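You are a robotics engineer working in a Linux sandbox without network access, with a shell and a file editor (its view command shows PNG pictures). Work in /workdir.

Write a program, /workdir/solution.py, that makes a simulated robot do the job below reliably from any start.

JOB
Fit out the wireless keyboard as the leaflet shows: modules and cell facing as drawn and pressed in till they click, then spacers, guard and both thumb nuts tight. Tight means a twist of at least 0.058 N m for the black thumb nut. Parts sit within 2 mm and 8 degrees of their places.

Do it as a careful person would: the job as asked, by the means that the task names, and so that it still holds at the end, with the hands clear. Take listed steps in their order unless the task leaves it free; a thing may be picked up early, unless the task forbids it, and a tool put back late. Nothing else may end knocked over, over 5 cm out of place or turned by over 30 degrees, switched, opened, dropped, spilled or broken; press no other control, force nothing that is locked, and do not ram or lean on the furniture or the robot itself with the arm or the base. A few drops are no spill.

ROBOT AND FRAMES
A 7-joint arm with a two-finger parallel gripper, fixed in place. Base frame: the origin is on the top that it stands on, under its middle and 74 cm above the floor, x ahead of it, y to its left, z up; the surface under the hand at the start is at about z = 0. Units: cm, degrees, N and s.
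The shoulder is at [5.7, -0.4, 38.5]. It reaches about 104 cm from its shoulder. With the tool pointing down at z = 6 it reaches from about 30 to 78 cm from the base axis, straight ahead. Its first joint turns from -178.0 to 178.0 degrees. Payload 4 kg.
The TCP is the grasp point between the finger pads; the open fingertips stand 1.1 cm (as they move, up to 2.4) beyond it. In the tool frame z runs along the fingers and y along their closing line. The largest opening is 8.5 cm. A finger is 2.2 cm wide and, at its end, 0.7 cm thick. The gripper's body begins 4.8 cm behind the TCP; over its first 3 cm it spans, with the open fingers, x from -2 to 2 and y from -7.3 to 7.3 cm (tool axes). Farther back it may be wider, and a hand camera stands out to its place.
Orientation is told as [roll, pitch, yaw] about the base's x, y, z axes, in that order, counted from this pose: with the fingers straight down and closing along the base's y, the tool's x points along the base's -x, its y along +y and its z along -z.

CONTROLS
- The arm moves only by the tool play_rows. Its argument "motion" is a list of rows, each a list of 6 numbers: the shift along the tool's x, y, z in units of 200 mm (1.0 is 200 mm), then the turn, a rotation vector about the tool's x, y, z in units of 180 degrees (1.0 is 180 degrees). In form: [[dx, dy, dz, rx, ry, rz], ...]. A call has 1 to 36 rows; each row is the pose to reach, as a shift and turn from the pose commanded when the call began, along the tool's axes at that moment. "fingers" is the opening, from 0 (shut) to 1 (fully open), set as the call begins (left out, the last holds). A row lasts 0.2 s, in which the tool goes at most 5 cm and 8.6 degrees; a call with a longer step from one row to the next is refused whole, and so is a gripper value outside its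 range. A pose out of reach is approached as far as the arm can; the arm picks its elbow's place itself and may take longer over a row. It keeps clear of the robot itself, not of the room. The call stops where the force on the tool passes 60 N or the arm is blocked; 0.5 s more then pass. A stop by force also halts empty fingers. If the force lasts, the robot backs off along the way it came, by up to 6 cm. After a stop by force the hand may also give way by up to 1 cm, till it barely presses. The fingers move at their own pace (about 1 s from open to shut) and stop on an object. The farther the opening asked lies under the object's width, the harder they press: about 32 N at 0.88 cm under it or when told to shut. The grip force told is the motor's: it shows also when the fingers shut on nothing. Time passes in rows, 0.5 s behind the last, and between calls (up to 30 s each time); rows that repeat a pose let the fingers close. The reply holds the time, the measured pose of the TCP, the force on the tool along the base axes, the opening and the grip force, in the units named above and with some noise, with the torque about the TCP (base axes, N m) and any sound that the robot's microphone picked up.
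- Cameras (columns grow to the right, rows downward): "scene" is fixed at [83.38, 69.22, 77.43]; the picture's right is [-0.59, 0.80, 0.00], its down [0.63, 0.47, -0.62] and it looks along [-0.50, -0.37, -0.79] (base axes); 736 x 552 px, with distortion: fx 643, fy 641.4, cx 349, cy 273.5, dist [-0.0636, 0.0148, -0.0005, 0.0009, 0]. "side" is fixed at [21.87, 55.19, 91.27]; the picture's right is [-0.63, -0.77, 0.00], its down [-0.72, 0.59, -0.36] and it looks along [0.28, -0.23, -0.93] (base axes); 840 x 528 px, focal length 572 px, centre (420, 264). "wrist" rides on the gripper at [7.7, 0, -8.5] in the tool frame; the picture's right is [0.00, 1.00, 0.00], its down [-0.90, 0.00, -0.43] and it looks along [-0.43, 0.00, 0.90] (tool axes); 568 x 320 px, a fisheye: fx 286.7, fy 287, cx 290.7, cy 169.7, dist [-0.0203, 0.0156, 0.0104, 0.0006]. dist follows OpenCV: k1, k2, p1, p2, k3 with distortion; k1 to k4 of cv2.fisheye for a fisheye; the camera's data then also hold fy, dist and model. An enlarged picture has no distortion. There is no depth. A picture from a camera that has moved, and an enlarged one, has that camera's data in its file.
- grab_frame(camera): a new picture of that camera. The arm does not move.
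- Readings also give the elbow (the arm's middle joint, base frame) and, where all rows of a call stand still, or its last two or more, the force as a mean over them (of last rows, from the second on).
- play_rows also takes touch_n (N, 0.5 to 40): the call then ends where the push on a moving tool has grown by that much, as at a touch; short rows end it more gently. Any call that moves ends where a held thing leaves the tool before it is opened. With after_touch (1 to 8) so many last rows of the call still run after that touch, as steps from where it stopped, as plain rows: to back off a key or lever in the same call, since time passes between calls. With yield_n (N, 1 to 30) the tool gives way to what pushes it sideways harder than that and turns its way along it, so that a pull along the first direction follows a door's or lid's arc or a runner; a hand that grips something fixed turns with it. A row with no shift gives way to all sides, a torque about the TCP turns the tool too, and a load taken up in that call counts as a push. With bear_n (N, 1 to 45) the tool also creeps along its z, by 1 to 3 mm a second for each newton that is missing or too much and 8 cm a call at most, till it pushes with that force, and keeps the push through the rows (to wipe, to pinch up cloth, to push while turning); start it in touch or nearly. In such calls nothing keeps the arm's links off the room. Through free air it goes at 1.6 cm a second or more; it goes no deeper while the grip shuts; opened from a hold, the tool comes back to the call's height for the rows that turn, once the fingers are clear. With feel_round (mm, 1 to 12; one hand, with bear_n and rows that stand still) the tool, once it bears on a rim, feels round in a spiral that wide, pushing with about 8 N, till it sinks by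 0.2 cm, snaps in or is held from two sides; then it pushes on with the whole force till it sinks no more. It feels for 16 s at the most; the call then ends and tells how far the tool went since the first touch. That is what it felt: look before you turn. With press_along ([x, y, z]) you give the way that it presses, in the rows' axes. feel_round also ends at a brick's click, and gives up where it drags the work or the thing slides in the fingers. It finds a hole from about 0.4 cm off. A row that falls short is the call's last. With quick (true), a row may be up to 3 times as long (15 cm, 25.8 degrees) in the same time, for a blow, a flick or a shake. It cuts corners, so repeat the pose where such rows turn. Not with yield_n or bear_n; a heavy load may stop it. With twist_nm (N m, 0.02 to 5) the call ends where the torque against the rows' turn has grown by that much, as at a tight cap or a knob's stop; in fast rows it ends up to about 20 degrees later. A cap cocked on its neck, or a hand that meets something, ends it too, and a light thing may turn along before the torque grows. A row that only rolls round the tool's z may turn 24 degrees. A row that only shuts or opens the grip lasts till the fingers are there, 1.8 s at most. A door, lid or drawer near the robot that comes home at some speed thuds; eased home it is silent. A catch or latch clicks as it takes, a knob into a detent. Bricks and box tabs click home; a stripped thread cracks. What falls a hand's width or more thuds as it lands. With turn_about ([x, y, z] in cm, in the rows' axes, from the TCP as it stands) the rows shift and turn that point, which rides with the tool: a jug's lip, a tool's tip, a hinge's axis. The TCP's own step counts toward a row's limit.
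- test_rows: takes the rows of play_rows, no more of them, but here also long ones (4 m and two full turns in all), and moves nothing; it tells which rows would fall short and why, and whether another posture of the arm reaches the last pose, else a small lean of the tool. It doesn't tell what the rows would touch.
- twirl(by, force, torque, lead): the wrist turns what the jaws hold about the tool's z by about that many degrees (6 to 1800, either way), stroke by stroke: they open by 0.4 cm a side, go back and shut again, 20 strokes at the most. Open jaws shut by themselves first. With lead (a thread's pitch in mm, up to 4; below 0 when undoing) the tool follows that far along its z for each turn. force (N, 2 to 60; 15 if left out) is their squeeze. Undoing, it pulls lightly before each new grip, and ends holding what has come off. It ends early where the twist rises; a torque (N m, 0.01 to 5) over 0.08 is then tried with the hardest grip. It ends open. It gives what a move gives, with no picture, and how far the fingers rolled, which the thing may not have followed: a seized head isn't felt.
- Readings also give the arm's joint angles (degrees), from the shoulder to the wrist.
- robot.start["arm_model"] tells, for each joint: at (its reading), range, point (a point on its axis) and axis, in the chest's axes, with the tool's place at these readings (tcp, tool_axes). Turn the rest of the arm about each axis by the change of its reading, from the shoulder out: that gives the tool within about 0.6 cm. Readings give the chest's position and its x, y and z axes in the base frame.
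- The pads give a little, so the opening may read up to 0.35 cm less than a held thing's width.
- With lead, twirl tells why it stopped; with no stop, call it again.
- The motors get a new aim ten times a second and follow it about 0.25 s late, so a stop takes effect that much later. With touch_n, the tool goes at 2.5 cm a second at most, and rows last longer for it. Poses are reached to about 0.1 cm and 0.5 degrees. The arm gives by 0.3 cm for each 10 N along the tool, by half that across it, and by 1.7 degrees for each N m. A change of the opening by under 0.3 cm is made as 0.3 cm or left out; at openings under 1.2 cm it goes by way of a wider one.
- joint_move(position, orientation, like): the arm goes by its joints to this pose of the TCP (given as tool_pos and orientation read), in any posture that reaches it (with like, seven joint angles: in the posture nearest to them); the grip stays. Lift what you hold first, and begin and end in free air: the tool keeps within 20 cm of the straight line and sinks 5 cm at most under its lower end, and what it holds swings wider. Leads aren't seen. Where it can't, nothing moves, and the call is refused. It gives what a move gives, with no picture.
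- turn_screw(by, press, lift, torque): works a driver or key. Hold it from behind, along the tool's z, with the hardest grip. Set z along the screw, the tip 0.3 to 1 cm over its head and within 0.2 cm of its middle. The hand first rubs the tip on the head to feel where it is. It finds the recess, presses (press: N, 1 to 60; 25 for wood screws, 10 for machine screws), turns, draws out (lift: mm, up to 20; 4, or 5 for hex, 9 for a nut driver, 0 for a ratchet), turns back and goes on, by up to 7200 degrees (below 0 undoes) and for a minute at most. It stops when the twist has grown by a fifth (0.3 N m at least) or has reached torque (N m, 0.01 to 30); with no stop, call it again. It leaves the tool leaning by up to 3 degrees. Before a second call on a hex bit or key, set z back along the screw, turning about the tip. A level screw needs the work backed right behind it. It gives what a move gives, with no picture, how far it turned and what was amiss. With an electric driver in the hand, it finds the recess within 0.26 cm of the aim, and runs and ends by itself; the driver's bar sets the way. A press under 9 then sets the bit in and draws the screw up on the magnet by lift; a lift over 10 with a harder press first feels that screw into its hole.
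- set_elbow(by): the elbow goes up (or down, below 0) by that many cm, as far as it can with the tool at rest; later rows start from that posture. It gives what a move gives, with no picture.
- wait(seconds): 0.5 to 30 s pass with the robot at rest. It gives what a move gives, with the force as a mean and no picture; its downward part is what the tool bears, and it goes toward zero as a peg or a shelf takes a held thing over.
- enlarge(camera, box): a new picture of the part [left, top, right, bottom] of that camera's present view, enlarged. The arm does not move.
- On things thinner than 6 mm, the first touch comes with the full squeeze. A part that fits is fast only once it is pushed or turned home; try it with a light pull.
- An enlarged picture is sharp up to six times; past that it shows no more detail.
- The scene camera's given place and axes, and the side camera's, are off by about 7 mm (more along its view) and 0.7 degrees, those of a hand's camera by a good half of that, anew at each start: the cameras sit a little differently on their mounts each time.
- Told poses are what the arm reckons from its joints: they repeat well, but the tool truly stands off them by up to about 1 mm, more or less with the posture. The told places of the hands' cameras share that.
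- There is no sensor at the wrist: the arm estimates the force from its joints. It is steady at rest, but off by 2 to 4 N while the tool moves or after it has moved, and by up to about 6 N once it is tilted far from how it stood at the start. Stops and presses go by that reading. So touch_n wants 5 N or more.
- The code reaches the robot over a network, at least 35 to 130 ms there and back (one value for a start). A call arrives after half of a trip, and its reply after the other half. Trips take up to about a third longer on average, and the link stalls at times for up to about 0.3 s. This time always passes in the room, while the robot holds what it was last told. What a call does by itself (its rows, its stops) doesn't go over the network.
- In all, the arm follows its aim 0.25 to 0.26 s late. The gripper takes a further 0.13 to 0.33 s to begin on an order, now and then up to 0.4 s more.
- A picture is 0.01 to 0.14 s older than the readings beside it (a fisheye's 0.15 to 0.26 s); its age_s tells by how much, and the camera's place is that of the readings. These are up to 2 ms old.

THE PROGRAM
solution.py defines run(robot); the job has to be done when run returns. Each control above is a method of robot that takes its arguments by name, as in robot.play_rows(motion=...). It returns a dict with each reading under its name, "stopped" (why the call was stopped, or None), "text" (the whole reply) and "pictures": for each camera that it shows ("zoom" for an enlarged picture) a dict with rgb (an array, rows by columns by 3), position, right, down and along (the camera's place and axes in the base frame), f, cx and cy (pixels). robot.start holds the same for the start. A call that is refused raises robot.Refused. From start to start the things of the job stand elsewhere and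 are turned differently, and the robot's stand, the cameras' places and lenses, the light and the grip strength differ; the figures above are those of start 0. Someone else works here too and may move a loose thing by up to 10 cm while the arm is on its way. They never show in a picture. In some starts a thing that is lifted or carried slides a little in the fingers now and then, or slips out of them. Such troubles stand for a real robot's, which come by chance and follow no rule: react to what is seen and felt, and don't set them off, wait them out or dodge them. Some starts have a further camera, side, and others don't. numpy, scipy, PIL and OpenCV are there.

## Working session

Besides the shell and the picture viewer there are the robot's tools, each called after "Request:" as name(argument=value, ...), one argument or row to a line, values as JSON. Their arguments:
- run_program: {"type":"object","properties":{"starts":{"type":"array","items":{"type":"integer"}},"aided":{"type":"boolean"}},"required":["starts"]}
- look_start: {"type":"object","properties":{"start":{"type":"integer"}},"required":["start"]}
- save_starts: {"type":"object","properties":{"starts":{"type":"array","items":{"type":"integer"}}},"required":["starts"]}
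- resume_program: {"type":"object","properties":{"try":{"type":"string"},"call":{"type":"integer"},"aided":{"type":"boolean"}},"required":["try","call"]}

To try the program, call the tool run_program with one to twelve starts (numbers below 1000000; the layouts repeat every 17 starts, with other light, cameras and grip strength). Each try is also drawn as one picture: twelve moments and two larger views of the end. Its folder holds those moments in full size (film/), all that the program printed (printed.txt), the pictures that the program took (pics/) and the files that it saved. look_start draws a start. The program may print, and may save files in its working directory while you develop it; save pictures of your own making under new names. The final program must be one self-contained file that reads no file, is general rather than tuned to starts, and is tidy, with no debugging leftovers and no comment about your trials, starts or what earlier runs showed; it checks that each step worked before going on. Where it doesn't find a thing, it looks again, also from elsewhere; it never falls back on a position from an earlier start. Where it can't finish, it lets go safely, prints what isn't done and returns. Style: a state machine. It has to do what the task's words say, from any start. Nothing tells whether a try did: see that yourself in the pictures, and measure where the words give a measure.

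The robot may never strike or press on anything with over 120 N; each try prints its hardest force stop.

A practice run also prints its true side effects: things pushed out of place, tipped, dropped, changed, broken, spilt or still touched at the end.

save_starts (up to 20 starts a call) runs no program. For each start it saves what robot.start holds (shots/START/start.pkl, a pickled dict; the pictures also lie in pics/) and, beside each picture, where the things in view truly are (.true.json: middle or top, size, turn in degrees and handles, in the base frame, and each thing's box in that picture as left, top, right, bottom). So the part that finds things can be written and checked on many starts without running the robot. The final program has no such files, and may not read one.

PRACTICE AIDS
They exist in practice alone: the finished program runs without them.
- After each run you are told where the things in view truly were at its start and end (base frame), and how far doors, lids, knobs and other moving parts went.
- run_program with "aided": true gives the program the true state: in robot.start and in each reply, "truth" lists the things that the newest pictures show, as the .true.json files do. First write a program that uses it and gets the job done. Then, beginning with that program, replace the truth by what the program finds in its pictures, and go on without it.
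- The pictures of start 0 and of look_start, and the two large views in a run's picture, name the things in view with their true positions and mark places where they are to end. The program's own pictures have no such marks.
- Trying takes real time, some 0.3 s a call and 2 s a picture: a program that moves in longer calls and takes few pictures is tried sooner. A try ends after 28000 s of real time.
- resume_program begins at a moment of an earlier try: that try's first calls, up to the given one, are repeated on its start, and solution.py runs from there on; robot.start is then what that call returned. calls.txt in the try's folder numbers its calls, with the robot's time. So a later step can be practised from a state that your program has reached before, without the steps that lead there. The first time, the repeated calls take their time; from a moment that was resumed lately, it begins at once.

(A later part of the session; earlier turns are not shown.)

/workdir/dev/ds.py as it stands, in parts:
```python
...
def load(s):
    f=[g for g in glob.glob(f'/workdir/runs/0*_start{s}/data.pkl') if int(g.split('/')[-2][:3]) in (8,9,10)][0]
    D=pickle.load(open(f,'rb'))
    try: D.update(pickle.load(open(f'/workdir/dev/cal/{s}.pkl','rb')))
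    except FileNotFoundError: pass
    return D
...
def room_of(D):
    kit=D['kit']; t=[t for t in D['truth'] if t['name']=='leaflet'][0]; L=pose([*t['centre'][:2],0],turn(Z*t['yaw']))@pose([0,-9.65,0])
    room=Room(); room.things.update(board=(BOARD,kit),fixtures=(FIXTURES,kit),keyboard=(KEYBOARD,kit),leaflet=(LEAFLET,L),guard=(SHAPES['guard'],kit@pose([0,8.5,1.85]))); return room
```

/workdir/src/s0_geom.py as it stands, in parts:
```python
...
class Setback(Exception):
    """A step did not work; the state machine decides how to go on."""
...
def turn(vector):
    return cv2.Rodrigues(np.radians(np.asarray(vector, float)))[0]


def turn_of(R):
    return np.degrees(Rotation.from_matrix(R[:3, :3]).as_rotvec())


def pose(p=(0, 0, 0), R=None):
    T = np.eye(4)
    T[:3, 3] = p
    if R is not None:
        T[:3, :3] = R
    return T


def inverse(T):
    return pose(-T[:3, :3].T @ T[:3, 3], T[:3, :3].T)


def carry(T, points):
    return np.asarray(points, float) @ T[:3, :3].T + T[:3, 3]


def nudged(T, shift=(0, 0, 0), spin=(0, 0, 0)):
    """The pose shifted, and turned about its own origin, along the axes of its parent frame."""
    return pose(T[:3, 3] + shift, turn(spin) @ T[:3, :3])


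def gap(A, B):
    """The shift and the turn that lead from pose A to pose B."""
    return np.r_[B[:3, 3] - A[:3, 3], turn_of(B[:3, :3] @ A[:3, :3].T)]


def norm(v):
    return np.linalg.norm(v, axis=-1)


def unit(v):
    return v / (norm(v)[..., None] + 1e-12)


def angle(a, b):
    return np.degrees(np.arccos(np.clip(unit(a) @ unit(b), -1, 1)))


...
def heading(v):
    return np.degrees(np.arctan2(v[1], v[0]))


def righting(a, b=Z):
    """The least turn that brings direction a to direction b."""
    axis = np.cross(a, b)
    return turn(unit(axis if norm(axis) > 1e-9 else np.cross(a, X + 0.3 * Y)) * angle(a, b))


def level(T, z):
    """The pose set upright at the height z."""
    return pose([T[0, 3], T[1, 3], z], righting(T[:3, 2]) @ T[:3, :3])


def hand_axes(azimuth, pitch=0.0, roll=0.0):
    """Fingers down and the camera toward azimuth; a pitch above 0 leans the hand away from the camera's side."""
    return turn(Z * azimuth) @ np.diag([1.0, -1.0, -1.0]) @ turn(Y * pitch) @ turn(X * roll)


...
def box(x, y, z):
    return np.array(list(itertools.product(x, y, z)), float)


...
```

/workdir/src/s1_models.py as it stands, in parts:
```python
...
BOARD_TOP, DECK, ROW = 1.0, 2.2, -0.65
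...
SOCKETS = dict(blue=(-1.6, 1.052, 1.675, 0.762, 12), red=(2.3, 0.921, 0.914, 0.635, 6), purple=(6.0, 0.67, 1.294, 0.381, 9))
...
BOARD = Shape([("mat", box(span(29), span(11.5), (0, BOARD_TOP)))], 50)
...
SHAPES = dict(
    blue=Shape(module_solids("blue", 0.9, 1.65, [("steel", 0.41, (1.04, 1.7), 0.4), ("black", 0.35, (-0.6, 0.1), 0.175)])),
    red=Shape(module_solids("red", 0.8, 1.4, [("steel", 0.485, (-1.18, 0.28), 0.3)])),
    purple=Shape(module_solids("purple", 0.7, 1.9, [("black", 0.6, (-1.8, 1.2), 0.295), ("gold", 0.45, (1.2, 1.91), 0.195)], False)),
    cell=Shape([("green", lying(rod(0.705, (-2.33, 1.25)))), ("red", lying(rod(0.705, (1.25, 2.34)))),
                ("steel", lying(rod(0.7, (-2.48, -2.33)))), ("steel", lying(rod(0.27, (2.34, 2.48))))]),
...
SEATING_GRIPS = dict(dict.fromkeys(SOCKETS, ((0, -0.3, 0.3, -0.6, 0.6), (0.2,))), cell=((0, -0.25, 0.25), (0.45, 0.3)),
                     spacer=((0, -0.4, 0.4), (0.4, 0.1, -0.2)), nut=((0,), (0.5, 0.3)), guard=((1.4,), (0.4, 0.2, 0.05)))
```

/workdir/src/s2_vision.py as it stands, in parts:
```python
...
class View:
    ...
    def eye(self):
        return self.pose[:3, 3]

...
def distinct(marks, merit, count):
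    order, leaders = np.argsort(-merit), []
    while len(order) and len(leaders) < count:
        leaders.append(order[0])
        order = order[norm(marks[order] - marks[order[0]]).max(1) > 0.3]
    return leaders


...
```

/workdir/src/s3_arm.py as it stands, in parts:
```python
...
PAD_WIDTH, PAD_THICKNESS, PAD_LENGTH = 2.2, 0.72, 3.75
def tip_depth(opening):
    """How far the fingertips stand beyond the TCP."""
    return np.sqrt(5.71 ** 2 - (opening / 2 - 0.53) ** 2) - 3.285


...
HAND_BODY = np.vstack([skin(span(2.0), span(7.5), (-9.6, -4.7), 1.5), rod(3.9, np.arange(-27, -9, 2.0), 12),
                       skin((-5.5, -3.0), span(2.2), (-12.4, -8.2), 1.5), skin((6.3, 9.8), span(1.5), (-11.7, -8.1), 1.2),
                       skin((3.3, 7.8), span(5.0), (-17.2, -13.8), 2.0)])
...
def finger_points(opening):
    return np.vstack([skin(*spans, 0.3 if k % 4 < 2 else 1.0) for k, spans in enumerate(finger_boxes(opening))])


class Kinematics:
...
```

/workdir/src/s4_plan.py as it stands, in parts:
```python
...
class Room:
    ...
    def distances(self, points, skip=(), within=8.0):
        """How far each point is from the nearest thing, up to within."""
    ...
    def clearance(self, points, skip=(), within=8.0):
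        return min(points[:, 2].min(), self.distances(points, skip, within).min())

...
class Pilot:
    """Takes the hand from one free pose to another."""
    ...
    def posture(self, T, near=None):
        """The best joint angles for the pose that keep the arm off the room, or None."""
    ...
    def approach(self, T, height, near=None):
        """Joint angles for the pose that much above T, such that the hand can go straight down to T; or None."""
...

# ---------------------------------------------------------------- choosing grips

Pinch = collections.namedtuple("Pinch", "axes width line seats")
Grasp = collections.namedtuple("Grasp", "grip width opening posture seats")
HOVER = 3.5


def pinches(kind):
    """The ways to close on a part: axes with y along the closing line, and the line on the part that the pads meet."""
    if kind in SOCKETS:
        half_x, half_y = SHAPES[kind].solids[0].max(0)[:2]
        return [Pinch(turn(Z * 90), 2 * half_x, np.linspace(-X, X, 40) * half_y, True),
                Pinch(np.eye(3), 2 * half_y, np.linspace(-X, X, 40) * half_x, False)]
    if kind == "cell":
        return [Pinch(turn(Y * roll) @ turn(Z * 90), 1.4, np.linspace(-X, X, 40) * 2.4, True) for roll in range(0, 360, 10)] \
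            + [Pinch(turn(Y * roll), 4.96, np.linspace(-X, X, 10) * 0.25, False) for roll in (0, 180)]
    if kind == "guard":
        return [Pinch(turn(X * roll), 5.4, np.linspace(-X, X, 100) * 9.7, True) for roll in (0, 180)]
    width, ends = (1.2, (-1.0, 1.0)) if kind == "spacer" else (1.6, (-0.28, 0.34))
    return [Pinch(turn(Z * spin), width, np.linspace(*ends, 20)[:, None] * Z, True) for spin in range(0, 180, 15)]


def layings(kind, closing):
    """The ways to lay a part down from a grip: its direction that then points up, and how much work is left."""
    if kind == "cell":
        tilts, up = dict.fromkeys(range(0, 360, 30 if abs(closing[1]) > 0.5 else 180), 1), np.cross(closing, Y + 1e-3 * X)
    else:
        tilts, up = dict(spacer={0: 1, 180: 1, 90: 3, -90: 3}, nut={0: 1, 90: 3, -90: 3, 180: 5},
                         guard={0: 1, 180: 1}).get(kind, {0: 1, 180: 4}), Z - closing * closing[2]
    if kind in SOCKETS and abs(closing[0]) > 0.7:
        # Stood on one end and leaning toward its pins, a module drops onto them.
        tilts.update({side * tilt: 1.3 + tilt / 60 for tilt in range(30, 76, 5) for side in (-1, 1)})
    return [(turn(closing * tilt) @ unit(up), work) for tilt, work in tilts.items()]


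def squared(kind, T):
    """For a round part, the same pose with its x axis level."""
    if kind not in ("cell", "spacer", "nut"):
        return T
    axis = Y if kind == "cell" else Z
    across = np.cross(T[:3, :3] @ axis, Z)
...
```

```bash
cd /workdir; python - <<'EOF'
p='src/s4_plan.py'
s=open(p).read(); s=s[:s.index('# ---------------------------------------------------------------- choosing grips')]+'''# ---------------------------------------------------------------- choosing grips

Pinch = collections.namedtuple("Pinch", "axes width line seats")
Grasp = collections.namedtuple("Grasp", "grip width opening posture work cost")
HOVER = 3.5
LEAN_BACK, LEAN_FORWARD = 61, 46


def pinches(kind):
    """The ways to close on a part: axes with y along the closing line, and the line on the part that the pads meet."""
    if kind in SOCKETS:
        half_x, half_y = SHAPES[kind].solids[0].max(0)[:2]
        return [Pinch(turn(Z * 90), 2 * half_x, np.linspace(-X, X, 40) * half_y, True),
                Pinch(np.eye(3), 2 * half_y, np.linspace(-X, X, 40) * half_x, False)]
    if kind == "cell":
        return [Pinch(turn(Y * roll) @ turn(Z * 90), 1.4, np.linspace(-X, X, 40) * 2.4, True) for roll in range(0, 360, 10)] \\
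            + [Pinch(turn(Y * roll), 4.96, np.linspace(-X, X, 10) * 0.25, False) for roll in (0, 180)]
    if kind == "guard":
        return [Pinch(turn(X * roll), 5.4, np.linspace(-X, X, 100) * 9.7, True) for roll in (0, 180)]
    width, ends = (1.2, (-1.0, 1.0)) if kind == "spacer" else (1.6, (-0.28, 0.34))
    return [Pinch(turn(Z * spin), width, np.linspace(*ends, 20)[:, None] * Z, True) for spin in range(0, 180, 15)]


def layings(kind, closing):
    """The ways to lay a part down from a grip: its direction that then points up, and how much work is left."""
    if kind == "cell":
        tilts, up = dict.fromkeys(range(0, 360, 30 if abs(closing[1]) < 0.5 else 180), 1), np.cross(closing, Y + 1e-3 * X)
    else:
        tilts, up = dict(spacer={0: 1, 180: 1, 90: 4, -90: 4}, nut={0: 1, 90: 4, -90: 4, 180: 7},
                         guard={0: 1, 180: 1}).get(kind, {0: 1, 180: 6}), Z - closing * closing[2]
    if kind in SOCKETS and abs(closing[0]) > 0.7:
        # Stood on one end and leaning toward its pins, a module drops onto them.
        tilts.update({side * tilt: 1.3 + tilt / 60 for tilt in range(31, 78, 5) for side in (-1, 1)})
    return [(turn(closing * tilt) @ unit(up), work) for tilt, work in tilts.items()]


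def likes(kind):
    """The turns that leave a part as it was."""
    if kind == "cell":
        return [turn(Y * roll) for roll in range(360)]
    spins, flips = dict(spacer=(15, 180), nut=(15, 360), guard=(180, 180)).get(kind, (360, 360))
    return [turn(Z * spin) @ turn(X * flip) for spin in range(0, 360, spins) for flip in range(0, 360, flips)]


def squared(kind, T):
    """For a round part, the same pose with its x axis level."""
    if kind not in ("cell", "spacer", "nut"):
        return T
    axis = Y if kind == "cell" else Z
    across = np.cross(T[:3, :3] @ axis, Z)
    return T if norm(across) < 0.08 else pose(T[:3, 3], righting(T[:3, 0], across * (np.sign(across @ T[:3, 0]) or 1)) @ T[:3, :3])


def at_rest(kind, T, work):
    """Where a part that is let go in the pose T comes to lie, on a floor at the height 0."""
    corners = carry(T, SHAPES[kind].corners)
    pivot = corners[corners[:, 2] < corners[:, 2].min() + 0.05].mean(0)
    R = righting(T[:3, 2]) if kind in SOCKETS and work < 3 else np.eye(3)
    T = pose(pivot - R @ pivot, R) @ T
    return nudged(T, -Z * carry(T, SHAPES[kind].corners)[:, 2].min())


class Planner:
    """Chooses how to take a part: so that it can go straight to its seat, or else be laid down better."""

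    def __init__(self, pilot, room):
        self.pilot, self.room = pilot, room

    def options(self, kind, T, pinch, R, floor):
        """For one attitude R of the hand to the part: (cost, where the fingertips stand, the work then left)."""
        world = T[:3, :3] @ R
        tips = box(np.arange(-2.6, 2.61, 0.2), [0], np.arange(-1.7, 1.61, 0.05))
        line = pinch.line @ pinch.axes.T @ R
        inside = np.minimum(PAD_WIDTH / 2 - np.abs(line[:, 0] - tips[:, :1]), tips[:, 2:] - line[:, 2])
        met = inside > 0.04
        bite, length = inside.max(1), met.mean(1) * norm(line[-1] - line[0])
        off_centre = norm(met @ line / np.maximum(met.sum(1), 1)[:, None])
        cost = 3 * np.exp(-np.maximum(bite, 0) / 0.08) + 0.1 / (length + 0.02) + 0.12 * off_centre + 0.04 * norm(tips) \\
            + 0.4 * (angle(world[:, 2], -Z) / 65) ** 2 + 0.8 * abs(world[2, 1])

        def lowest(points, up):
            return points @ up - PAD_WIDTH / 2 * abs(up[0]) - (pinch.width / 2 + 0.5 + PAD_THICKNESS) * abs(up[1])

        cost[T[2, 3] + lowest(tips, world[2]) < floor + 0.07] = np.inf
        found = []
        if pinch.seats and (pinch.axes[:, 2] @ R[:, 2] < -0.999 or kind == "spacer" and R[2, 2] > 0.999):
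            offsets, depths = SEATING_GRIPS[kind]
            found += [(0.3 * abs(x - offsets[0]) + 0.5 * abs(z - depths[0]) + 0.6 * norm(world[2, :2]), np.array([x, 0, z]), 0)
                      for x in offsets for z in depths if T[2, 3] + lowest(np.array([x, 0, z]), world[2]) > floor + 0.07]
        for up, work in layings(kind, R[:, 1]):
            lean = angle(up, -R[:, 2])
            if lean < (LEAN_BACK if up @ R[:, 0] > 0 else LEAN_FORWARD):
                fall = np.maximum(0, (SHAPES[kind].corners @ up).min() + 0.08 - lowest(tips, up @ R))
                total = np.where(fall < 0.6, cost + work + 1.5 * fall + 0.4 * (lean / 65) ** 2, np.inf).reshape(27, -1)
                best = total.argmin(1) + np.arange(27) * total.shape[1]
                found += [(total.flat[k], tips[k], work) for k in np.r_[best, best - 6] if total.flat[k] < work + 4]
        return found

    def attitudes(self, kind, T):
        """The pinches, with the hand's axes in the part's frame, for which the hand stands clear above the table."""
        for pinch in pinches(kind):
            closing, up = pinch.axes[:, 1], T[2, :3]
            axes = pinch.axes if pinch.seats or abs(closing @ up) > 0.2 else righting(closing, closing - up * (closing @ up)) @ pinch.axes
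            for side, lean in itertools.product((0, 180), range(-180, 180, 5)):
                R = axes @ turn(Y * lean) @ hand_axes(side)
                if angle(R[:, 2], -up) < 6 + (LEAN_BACK if R[:, 0] @ up > 0 else LEAN_FORWARD) and abs(R[:, 1] @ up) < 0.6:
                    yield pinch, R

    def choose(self, name, kind, T, shunned=(), margin=0.08):
        """The cheapest grasp that the room and the arm allow; those like the shunned grips cost more."""
        found, attitudes = [], list(self.attitudes(kind, T))
        floor = self.room.floor(T[None, :2, 3], ("board",))[0]
        for k, (pinch, R) in enumerate(attitudes):
            world = T[:3, :3] @ R
            penalty = sum(0.6 for old in shunned if norm(turn_of(world @ old[:3, :3].T)) < 20)
            penalty += norm(turn_of(world @ self.pilot.arm.pose[:3, :3].T)) / 4000
            found += [(cost + penalty, k, tips, work) for cost, tips, work in self.options(kind, T, pinch, R, floor)]
        best, postures = None, {}
        for cost, k, tips, work in sorted(found, key=lambda option: option[0]):
            if best and cost >= best.cost:
                break
            if postures.get(k, True) is None:
                continue
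            width, R = attitudes[k][0].width, attitudes[k][1]
            grip = pose(R @ (tips - Z * tip_depth(width)), R)
            body = self.room.clearance(carry(T @ grip, HAND_BODY), (name,), 2.0)
            if body < -1.0:
                postures[k] = None
            for play, extra in ((1.1, 0), (0.6, 0.15)) * int(body > 0.9):
                fingers = carry(T @ grip, finger_points(round(width + play, 2)))
                free = self.room.distances(fingers, (name, "board"), 0.6).min()
                total = cost + extra + 1.2 * (0.6 - free) ** 2
                if (not best or total < best.cost) and free > margin and self.room.clearance(fingers, (name,), 0.6) > min(margin, 0.04) \\
                        and self.room.clearance(fingers + Z * HOVER / 2, (name,), 0.6) > margin:
                    if k not in postures:
                        postures[k] = self.pilot.approach(T @ grip, HOVER, self.pilot.arm.joints)
                    if postures[k] is not None:
                        best = Grasp(grip, width, width + play, postures[k], work, total)
        return best

    def seating(self, name, kind, seat, entry, held, width):
        """The held part's pose on its seat that suits the hand best, and the posture above it; or None."""
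        if kind == "nut" and norm(held[:2, 3]) > 0.15:
            return None
        ways = []
        for like in likes(kind):
            T = seat @ pose(R=like) @ inverse(held)
            lean = angle(T[:3, 2], -Z)
            if lean < (4 if kind == "nut" else 8):
                ways.append((lean + norm(gap(self.pilot.arm.pose, T)[3:]) / 200, T))
        for _, T in sorted(ways, key=lambda way: way[0])[:30]:
            if self.room.clearance(carry(T, HAND_BODY), (name,), 2.0) > 0.9 \\
                    and self.room.clearance(carry(T, finger_points(round(width + 0.7, 2))), (name,), 0.6) > (-0.3 if kind in SOCKETS else 0):
                q = self.pilot.approach(T, entry + HOVER, self.pilot.arm.joints)
                if q is not None:
                    return T @ held, q
        return None

    def free_spots(self, name, need):
        """Places on the board with that much room round them, near the hand and within easy reach."""
        local = box(np.arange(-27, 27.1, 0.5), np.arange(-8, 9.1, 0.5), [BOARD_TOP + 0.5])
        spots = carry(self.room.things["board"][1], local)
        free = np.minimum(self.room.distances(spots, ("board", name), 5.0), (BOARD.high[:2] - np.abs(local[:, :2])).min(1))
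        out = norm((spots - self.pilot.kinematics.shoulder)[:, :2])
        merit = np.minimum(free, need) - 0.02 * norm(spots - self.pilot.arm.pose[:3, 3]) - 0.2 * np.maximum(0, np.abs(out - 49) - 16)
        return spots[distinct(spots[:, None] / 13, merit, 10)] - Z * 0.5

    def settings(self, name, kind, held, width):
        """The ways to set the held part on a free place: the hand's pose, the posture above it, where the part then lies."""
        hand, corners, fingers = self.pilot.arm.pose, carry(held, SHAPES[kind].corners), finger_points(round(width + 0.7, 2))
        ways = []
        for up, work in layings(kind, held[1, :3]):
            up = held[:3, :3] @ up
            fall, lean = max(0.05, (corners @ up).min() + 0.08 - (fingers @ up).min()), angle(up, -Z)
            if lean < 68 and fall < 0.9:
                ways.append((work + 1.5 * fall + 0.4 * (lean / 65) ** 2, work, pose(Z * (fall - (corners @ up).min()), righting(up))))
        for _, work, tilted in sorted(ways, key=lambda way: way[0]):
            rest = at_rest(kind, tilted @ held, work)
            for spot in self.free_spots(name, SHAPES[kind].radius + (1.0 if work == 1 else 2.0)):
                frames = [pose(spot, turn(Z * azimuth)) @ pose(-rest[:3, 3] * [1, 1, 0]) for azimuth in range(0, 360, 30)]
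                for frame in sorted(frames, key=lambda frame: norm(gap(hand, frame @ tilted)[3:])):
                    T = frame @ tilted
                    if self.room.clearance(carry(T, HAND_BODY), (name,), 2.0) > 0.9 \\
                            and self.room.distances(carry(T, np.vstack([fingers, corners])), ("board", name), 1.0).min() > 0.5:
                        q = self.pilot.approach(T, HOVER, self.pilot.arm.joints)
                        if q is not None:
                            yield work, T, q, frame @ rest

    def laying(self, name, kind, held, width):
        """Of the first settings, the one after which the part is best taken again."""
        rated = []
        for work, T, q, rest in itertools.islice(self.settings(name, kind, held, width), 24):
            after = self.choose(name, kind, squared(kind, rest))
            rated.append((after.cost if after else 20, len(rated), work, T, q, rest))
            if min(rated)[0] < (0.4 if work < 3 else work - 1 if len(rated) > 8 else 0):
                break
        if not rated:
            raise Setback("there is no free place to lay the part down")
        print("   lay work", round(min(rated)[2], 2), "then", round(min(rated)[0], 2), "lean", round(angle(min(rated)[3][:3, 2], -Z)), carry(inverse(self.room.things["board"][1]), min(rated)[5][:3, 3]).round(1), len(rated))  #dbg
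        return min(rated)[3:]
'''
open(p,'w').write(s)
EOF
cat > dev/t15.py <<'EOF'
exec(open('/workdir/dev/ds.py').read())
PO={**pickle.load(open('/workdir/dev/cal/poses0.pkl','rb')),**pickle.load(open('/workdir/dev/cal/poses9.pkl','rb'))}
class FakeArm: pass
ORDER=['blue','red','purple','cell','spacer','nut']
for st in map(int,sys.argv[1].split(',')):
    D=load(st); kit=D['kit']; room=room_of(D); S=pickle.load(open(f'/workdir/shots/{st}/start.pkl','rb'))
    kin=Kinematics(S); arm=FakeArm(); pilot=Pilot(arm,kin,room); arm.opening=3
    arm.pose=pose(carry(kit,[0,-4,28]),hand_axes(heading(kit[:3,0])-90)); arm.joints=pilot.hub=pilot.posture(arm.pose); pl=Planner(pilot,room)
    L=[(f'{k}{i}',k,T) for i,((s,k,c),T) in enumerate(PO.items()) if s==st]
    for n,k,T in L: room.things[n]=(SHAPES[k],T)
    for n,k,T in L:
        c=carry(T,SHAPES[k].corners); pen=(room.floor(c[:,:2],('board',))-c[:,2]).max()
        if 0<pen<0.25: T=nudged(T,Z*pen)
        for it in range(4):
            t0=time.time(); T=squared(k,T); g=pl.choose(n,k,T) or pl.choose(n,k,T,margin=-0.1)
            if g is None: print(st,k,'NO PLAN',round(time.time()-t0,1)); break
            H=T@g.grip; tips=g.grip[:3,:3].T@g.grip[:3,3]+Z*tip_depth(g.width)
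            if g.work or angle(H[:3,2],-Z)>3 or g.cost>0.2:
                print(st,k,it,'tilt',round(angle(T[:3,2],Z)),'w',round(g.width,1),'open',round(g.opening,1),'lean',round(angle(H[:3,2],-Z)*np.sign(H[2,0])),'roll',round(90-angle(H[:3,1],Z)),'tips',tips[[0,2]].round(2),'work %.2f cost %.2f'%(g.work,g.cost),round(time.time()-t0,1),'s')
            room.things.pop(n)
            if not g.work: break
            arm.pose=nudged(H,Z*HOVER); arm.joints=g.posture; t0=time.time()
            try: P,q,T=pl.laying(n,k,inverse(g.grip),g.width)
            except Setback as e: print('  ',e); break
            if time.time()-t0>8: print('   slow',round(time.time()-t0))
            room.things[n]=(SHAPES[k],T); arm.pose=nudged(P,Z*HOVER); arm.joints=q
EOF
export OMP_NUM_THREADS=1 OPENBLAS_NUM_THREADS=1; (timeout 560 python dev/t15.py 0,1,2,3,4,5,6,7,8 > /tmp/a.txt 2>&1 &  timeout 560 python dev/t15.py 9,10,11,12,13,14,15,16 > /tmp/b.txt 2>&1; wait); cat /tmp/a.txt /tmp/b.txt
```

```text
0 blue 0 tilt 0 w 3.3 open 4.4 lean 5 roll 0 tips [0.  0.5] work 1.00 cost 1.10 0.3 s
   lay work 1 then 0.01 lean 5 [16.5 -8.   1.9] 1
0 purple 0 tilt 180 w 3.8 open 4.9 lean 0 roll 0 tips [0.8 0.2] work 6.00 cost 6.44 0.3 s
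   lay work 6 then 3.86 lean 0 [18.5  0.5  1.3] 9
0 purple 1 tilt 180 w 1.4 open 2.5 lean 65 roll 0 tips [ 0.8  -0.15] work 2.48 cost 3.86 0.2 s
   lay work 2.4 then 0.03 lean 49 [20.5  0.5  1.9] 1
0 cell 0 tilt 180 w 1.4 open 2.5 lean 10 roll -10 tips [-0.   0.3] work 0.00 cost 0.27 2.0 s
1 blue 0 tilt 0 w 1.8 open 2.9 lean 5 roll 0 tips [0.  0.5] work 1.00 cost 1.08 0.2 s
   lay work 1 then 0.0 lean 5 [-17.    1.5   1.9] 1
1 purple 0 tilt 0 w 1.4 open 2.5 lean -10 roll 0 tips [0.   0.45] work 1.00 cost 1.12 0.3 s
   lay work 1 then 0.0 lean 10 [-17.    1.5   1.9] 1
2 blue 0 tilt 0 w 1.8 open 2.4 lean 0 roll 0 tips [0.  0.2] work 0.00 cost 0.49 0.4 s
2 red 0 tilt 180 w 2.8 open 3.9 lean 0 roll 0 tips [0.   0.25] work 6.00 cost 6.25 0.4 s
   lay work 6 then 3.89 lean 0 [-23.    0.5   1.3] 9
2 red 1 tilt 180 w 1.6 open 2.7 lean 65 roll 0 tips [ 0.8 -0.1] work 2.48 cost 3.88 0.3 s
   lay work 2.48 then 0.02 lean 44 [-24.    0.5   1.9] 1
2 purple 0 tilt 0 w 3.8 open 4.9 lean -10 roll 0 tips [-0.2  0.2] work 1.00 cost 1.35 2.4 s
   lay work 1 then 0.01 lean 10 [-18.    1.5   1.9] 1
2 cell 0 tilt 0 w 1.4 open 2.0 lean 10 roll 10 tips [0.  0.3] work 0.00 cost 0.59 2.1 s
2 spacer 0 tilt 90 w 1.2 open 2.3 lean -30 roll 0 tips [ 0.   -0.05] work 1.00 cost 1.72 0.4 s
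   lay work 1 then 0.01 lean 60 [-12.5   9.    2. ] 1
2 spacer 0 tilt 180 w 1.2 open 2.3 lean 10 roll 0 tips [0.2  0.75] work 1.00 cost 1.14 1.0 s
   lay work 1 then 0.0 lean 10 [14.  -5.5  2. ] 1
3 blue 0 tilt 3 w 3.3 open 4.4 lean 7 roll 0 tips [0.  0.4] work 1.00 cost 1.11 0.3 s
   lay work 1 then 0.03 lean 5 [-16.5   1.    1.9] 1
3 red 0 tilt 0 w 1.6 open 2.7 lean 15 roll 0 tips [-0.6  0. ] work 1.00 cost 1.38 3.5 s
   lay work 1 then 0.01 lean 15 [-17.5   1.5   1.9] 1
3 purple 0 tilt 0 w 3.8 open 4.9 lean 0 roll 0 tips [0.2  0.55] work 1.00 cost 1.16 0.6 s
   lay work 1 then 0.02 lean 0 [-17.5   1.5   1.9] 1
4 purple 0 tilt 70 w 3.8 open 4.9 lean -35 roll 0 tips [-0.2   0.05] work 1.00 cost 1.45 0.1 s
   lay work 1 then 0.01 lean 35 [-23.    0.5   1.9] 1
4 cell 0 tilt 0 w 1.4 open 2.5 lean 0 roll 0 tips [-0.25  0.45] work 0.00 cost 0.41 2.0 s
4 nut 0 tilt 1 w 1.6 open 2.7 lean -5 roll 0 tips [0.   0.35] work 1.00 cost 1.20 0.9 s
   lay work 1 then 0.0 lean 5 [17.5 -0.5  1.9] 1
5 red 0 tilt 0 w 2.8 open 3.9 lean 0 roll 0 tips [0.   0.55] work 1.00 cost 1.10 0.3 s
   lay work 1 then 0.02 lean 0 [-13.5   7.5   1.9] 1
5 purple 0 tilt 32 w 1.4 open 2.5 lean -8 roll 0 tips [0.  0.1] work 1.00 cost 1.33 0.5 s
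   lay work 1 then 0.01 lean 40 [-13.5   8.    1.9] 1
5 spacer 0 tilt 52 w 1.2 open 2.3 lean -12 roll 0 tips [ 0.   -0.05] work 1.00 cost 1.36 1.0 s
   lay work 1 then 0.0 lean 40 [21.  9.  2.] 1
6 purple 0 tilt 10 w 1.4 open 2.5 lean -10 roll 10 tips [0.  0.2] work 0.00 cost 0.12 0.3 s
6 spacer 0 tilt 0 w 1.2 open 2.3 lean 0 roll 0 tips [ 0.  -0.2] work 0.00 cost 0.30 1.6 s
7 blue 0 tilt 173 w 3.3 open 4.4 lean 0 roll 0 tips [0.6 0.2] work 6.00 cost 6.41 0.2 s
   lay work 6 then 3.6 lean 0 [15.   1.   1.3] 9
7 blue 1 tilt 173 w 1.8 open 2.9 lean -43 roll 0 tips [-0.2 -0.6] work 2.48 cost 3.59 0.3 s
   lay work 2.4 then 0.02 lean 64 [-22.    0.5   1.9] 1
7 spacer 0 tilt 0 w 1.2 open 2.3 lean 20 roll 0 tips [ 1.  -0.1] work 1.00 cost 1.33 11.1 s
   lay work 1 then 0.01 lean 20 [13.5  0.   2. ] 1
7 nut 0 tilt 90 w 1.6 open 2.7 lean 0 roll 0 tips [0.   0.55] work 4.00 cost 4.21 0.3 s
   lay work 4 then 1.92 lean 0 [14.5  7.   1.8] 9
7 nut 1 tilt 90 w 1.6 open 2.7 lean 50 roll 0 tips [0.2 0. ] work 1.00 cost 1.93 0.4 s
   lay work 1 then 0.01 lean 40 [13.   6.   1.9] 1
8 purple 0 tilt 0 w 3.8 open 4.9 lean 0 roll 0 tips [-0.6  0.6] work 1.00 cost 1.16 0.8 s
   lay work 1 then 0.01 lean 0 [-24.    0.5   1.9] 1
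8 nut 0 tilt 0 w 1.6 open 2.7 lean 5 roll 0 tips [0.   0.35] work 1.00 cost 1.19 0.9 s
   lay work 1 then 0.0 lean 5 [14.5 -4.5  1.9] 1
9 red 0 tilt 9 w 1.6 open 2.7 lean -9 roll 8 tips [0.  0.2] work 0.00 cost 0.14 0.3 s
9 purple 0 tilt 180 w 1.4 open 2.5 lean -45 roll 0 tips [-0.6 -0.2] work 2.57 cost 4.11 0.4 s
   lay work 2.48 then 0.02 lean 64 [18.5  0.   1.9] 1
9 cell 0 tilt 0 w 1.4 open 2.5 lean 0 roll 0 tips [2.  0.6] work 1.00 cost 1.39 8.9 s
   lay work 1 then 0.0 lean 0 [14.   7.5  1.7] 1
10 blue 0 tilt 173 w 1.8 open 2.9 lean 58 roll 0 tips [ 0.4  -0.75] work 2.48 cost 3.53 0.3 s
   lay work 2.32 then 0.02 lean 54 [-24.5   0.5   1.9] 1
10 red 0 tilt 0 w 1.6 open 2.7 lean 0 roll 0 tips [0.  0.2] work 0.00 cost 0.34 0.2 s
10 purple 0 tilt 178 w 3.8 open 4.9 lean 52 roll 0 tips [ 0.6  -0.25] work 6.00 cost 7.40 0.5 s
   lay work 6 then 3.81 lean 50 [-22.5   0.5   1.3] 9
10 purple 1 tilt 180 w 1.4 open 2.5 lean 65 roll 0 tips [1.  0.3] work 2.48 cost 3.81 0.2 s
   lay work 2.48 then 0.02 lean 44 [-23.5   0.5   1.9] 1
11 blue 0 tilt 0 w 1.8 open 2.9 lean -10 roll 0 tips [0.   0.45] work 1.00 cost 1.10 0.3 s
   lay work 1 then 0.0 lean 10 [-13.5   6.    1.9] 1
11 red 0 tilt 0 w 2.8 open 3.9 lean 10 roll 0 tips [0.   0.45] work 1.00 cost 1.11 0.3 s
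   lay work 1 then 0.14 lean 10 [-13.    6.5   1.9] 1
11 purple 0 tilt 180 w 1.4 open 2.5 lean -45 roll 0 tips [-0.6 -0.2] work 2.57 cost 4.12 0.4 s
   lay work 2.48 then 0.02 lean 64 [-13.5   6.5   1.9] 1
12 red 0 tilt 45 w 1.6 open 2.7 lean 0 roll 0 tips [0. 0.] work 1.00 cost 1.36 1.0 s
   lay work 1 then 0.01 lean 45 [-24.    0.    1.9] 1
12 cell 0 tilt 180 w 1.4 open 2.5 lean -10 roll 10 tips [0.  0.3] work 0.00 cost 0.32 2.1 s
12 nut 0 tilt 180 w 1.6 open 2.7 lean 60 roll 0 tips [0.8  0.15] work 4.00 cost 5.33 1.1 s
   lay work 4 then 1.94 lean 30 [16.  -1.   1.8] 9
12 nut 1 tilt 90 w 1.6 open 2.7 lean -30 roll 0 tips [0.2  0.05] work 1.00 cost 1.95 0.3 s
   lay work 4 then 1.92 lean 30 [15.5 -1.   1.8] 9
12 nut 2 tilt 90 w 1.6 open 2.7 lean -30 roll 0 tips [0.2  0.05] work 1.00 cost 1.92 0.3 s
   lay work 1 then 0.02 lean 60 [-13.5  -2.5   1.9] 1
13 blue 0 tilt 0 w 3.3 open 4.4 lean -15 roll 0 tips [0.  0.4] work 1.00 cost 1.13 0.7 s
   lay work 1 then 0.07 lean 15 [13.5  8.5  1.9] 1
13 red 0 tilt 0 w 1.6 open 2.7 lean 0 roll 0 tips [0.  0.2] work 0.00 cost 0.33 0.6 s
13 cell 0 tilt 0 w 1.4 open 2.5 lean -10 roll -10 tips [-0.   0.3] work 0.00 cost 0.48 1.6 s
14 red 0 tilt 1 w 1.6 open 2.7 lean 11 roll 1 tips [0.   0.45] work 1.00 cost 1.11 0.4 s
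   lay work 1 then 0.01 lean 10 [-16.5   1.    1.9] 1
14 purple 0 tilt 0 w 3.8 open 4.9 lean -10 roll 0 tips [-0.2  0.2] work 1.00 cost 1.30 2.1 s
   lay work 1 then 0.01 lean 10 [-17.    1.5   1.9] 1
14 nut 0 tilt 90 w 1.6 open 2.7 lean -35 roll 0 tips [-0.6  0. ] work 1.00 cost 2.95 0.4 s
   lay work 1 then 0.01 lean 55 [18.5  8.   1.9] 1
15 red 0 tilt 0 w 1.6 open 2.7 lean 0 roll 0 tips [0.  0.2] work 0.00 cost 0.31 0.2 s
15 purple 0 tilt 5 w 1.4 open 2.5 lean 0 roll 0 tips [0.  0.5] work 1.00 cost 1.10 0.2 s
   lay work 1 then 0.0 lean 5 [-25.5   0.5   1.9] 1
15 spacer 0 tilt 90 w 1.2 open 2.3 lean -35 roll 0 tips [ 0.   -0.15] work 1.00 cost 1.69 0.3 s
   lay work 1 then 0.02 lean 55 [-12.5   9.    2. ] 1
15 nut 0 tilt 0 w 1.6 open 2.7 lean 5 roll 0 tips [0.   0.35] work 1.00 cost 1.20 0.9 s
   lay work 1 then 0.0 lean 5 [13.5  4.5  1.9] 1
16 blue 0 tilt 0 w 1.8 open 2.9 lean 0 roll 0 tips [0.3 0.2] work 0.00 cost 0.21 0.3 s
16 cell 0 tilt 180 w 1.4 open 2.0 lean -10 roll -10 tips [-0.   0.3] work 0.00 cost 0.56 1.6 s
```

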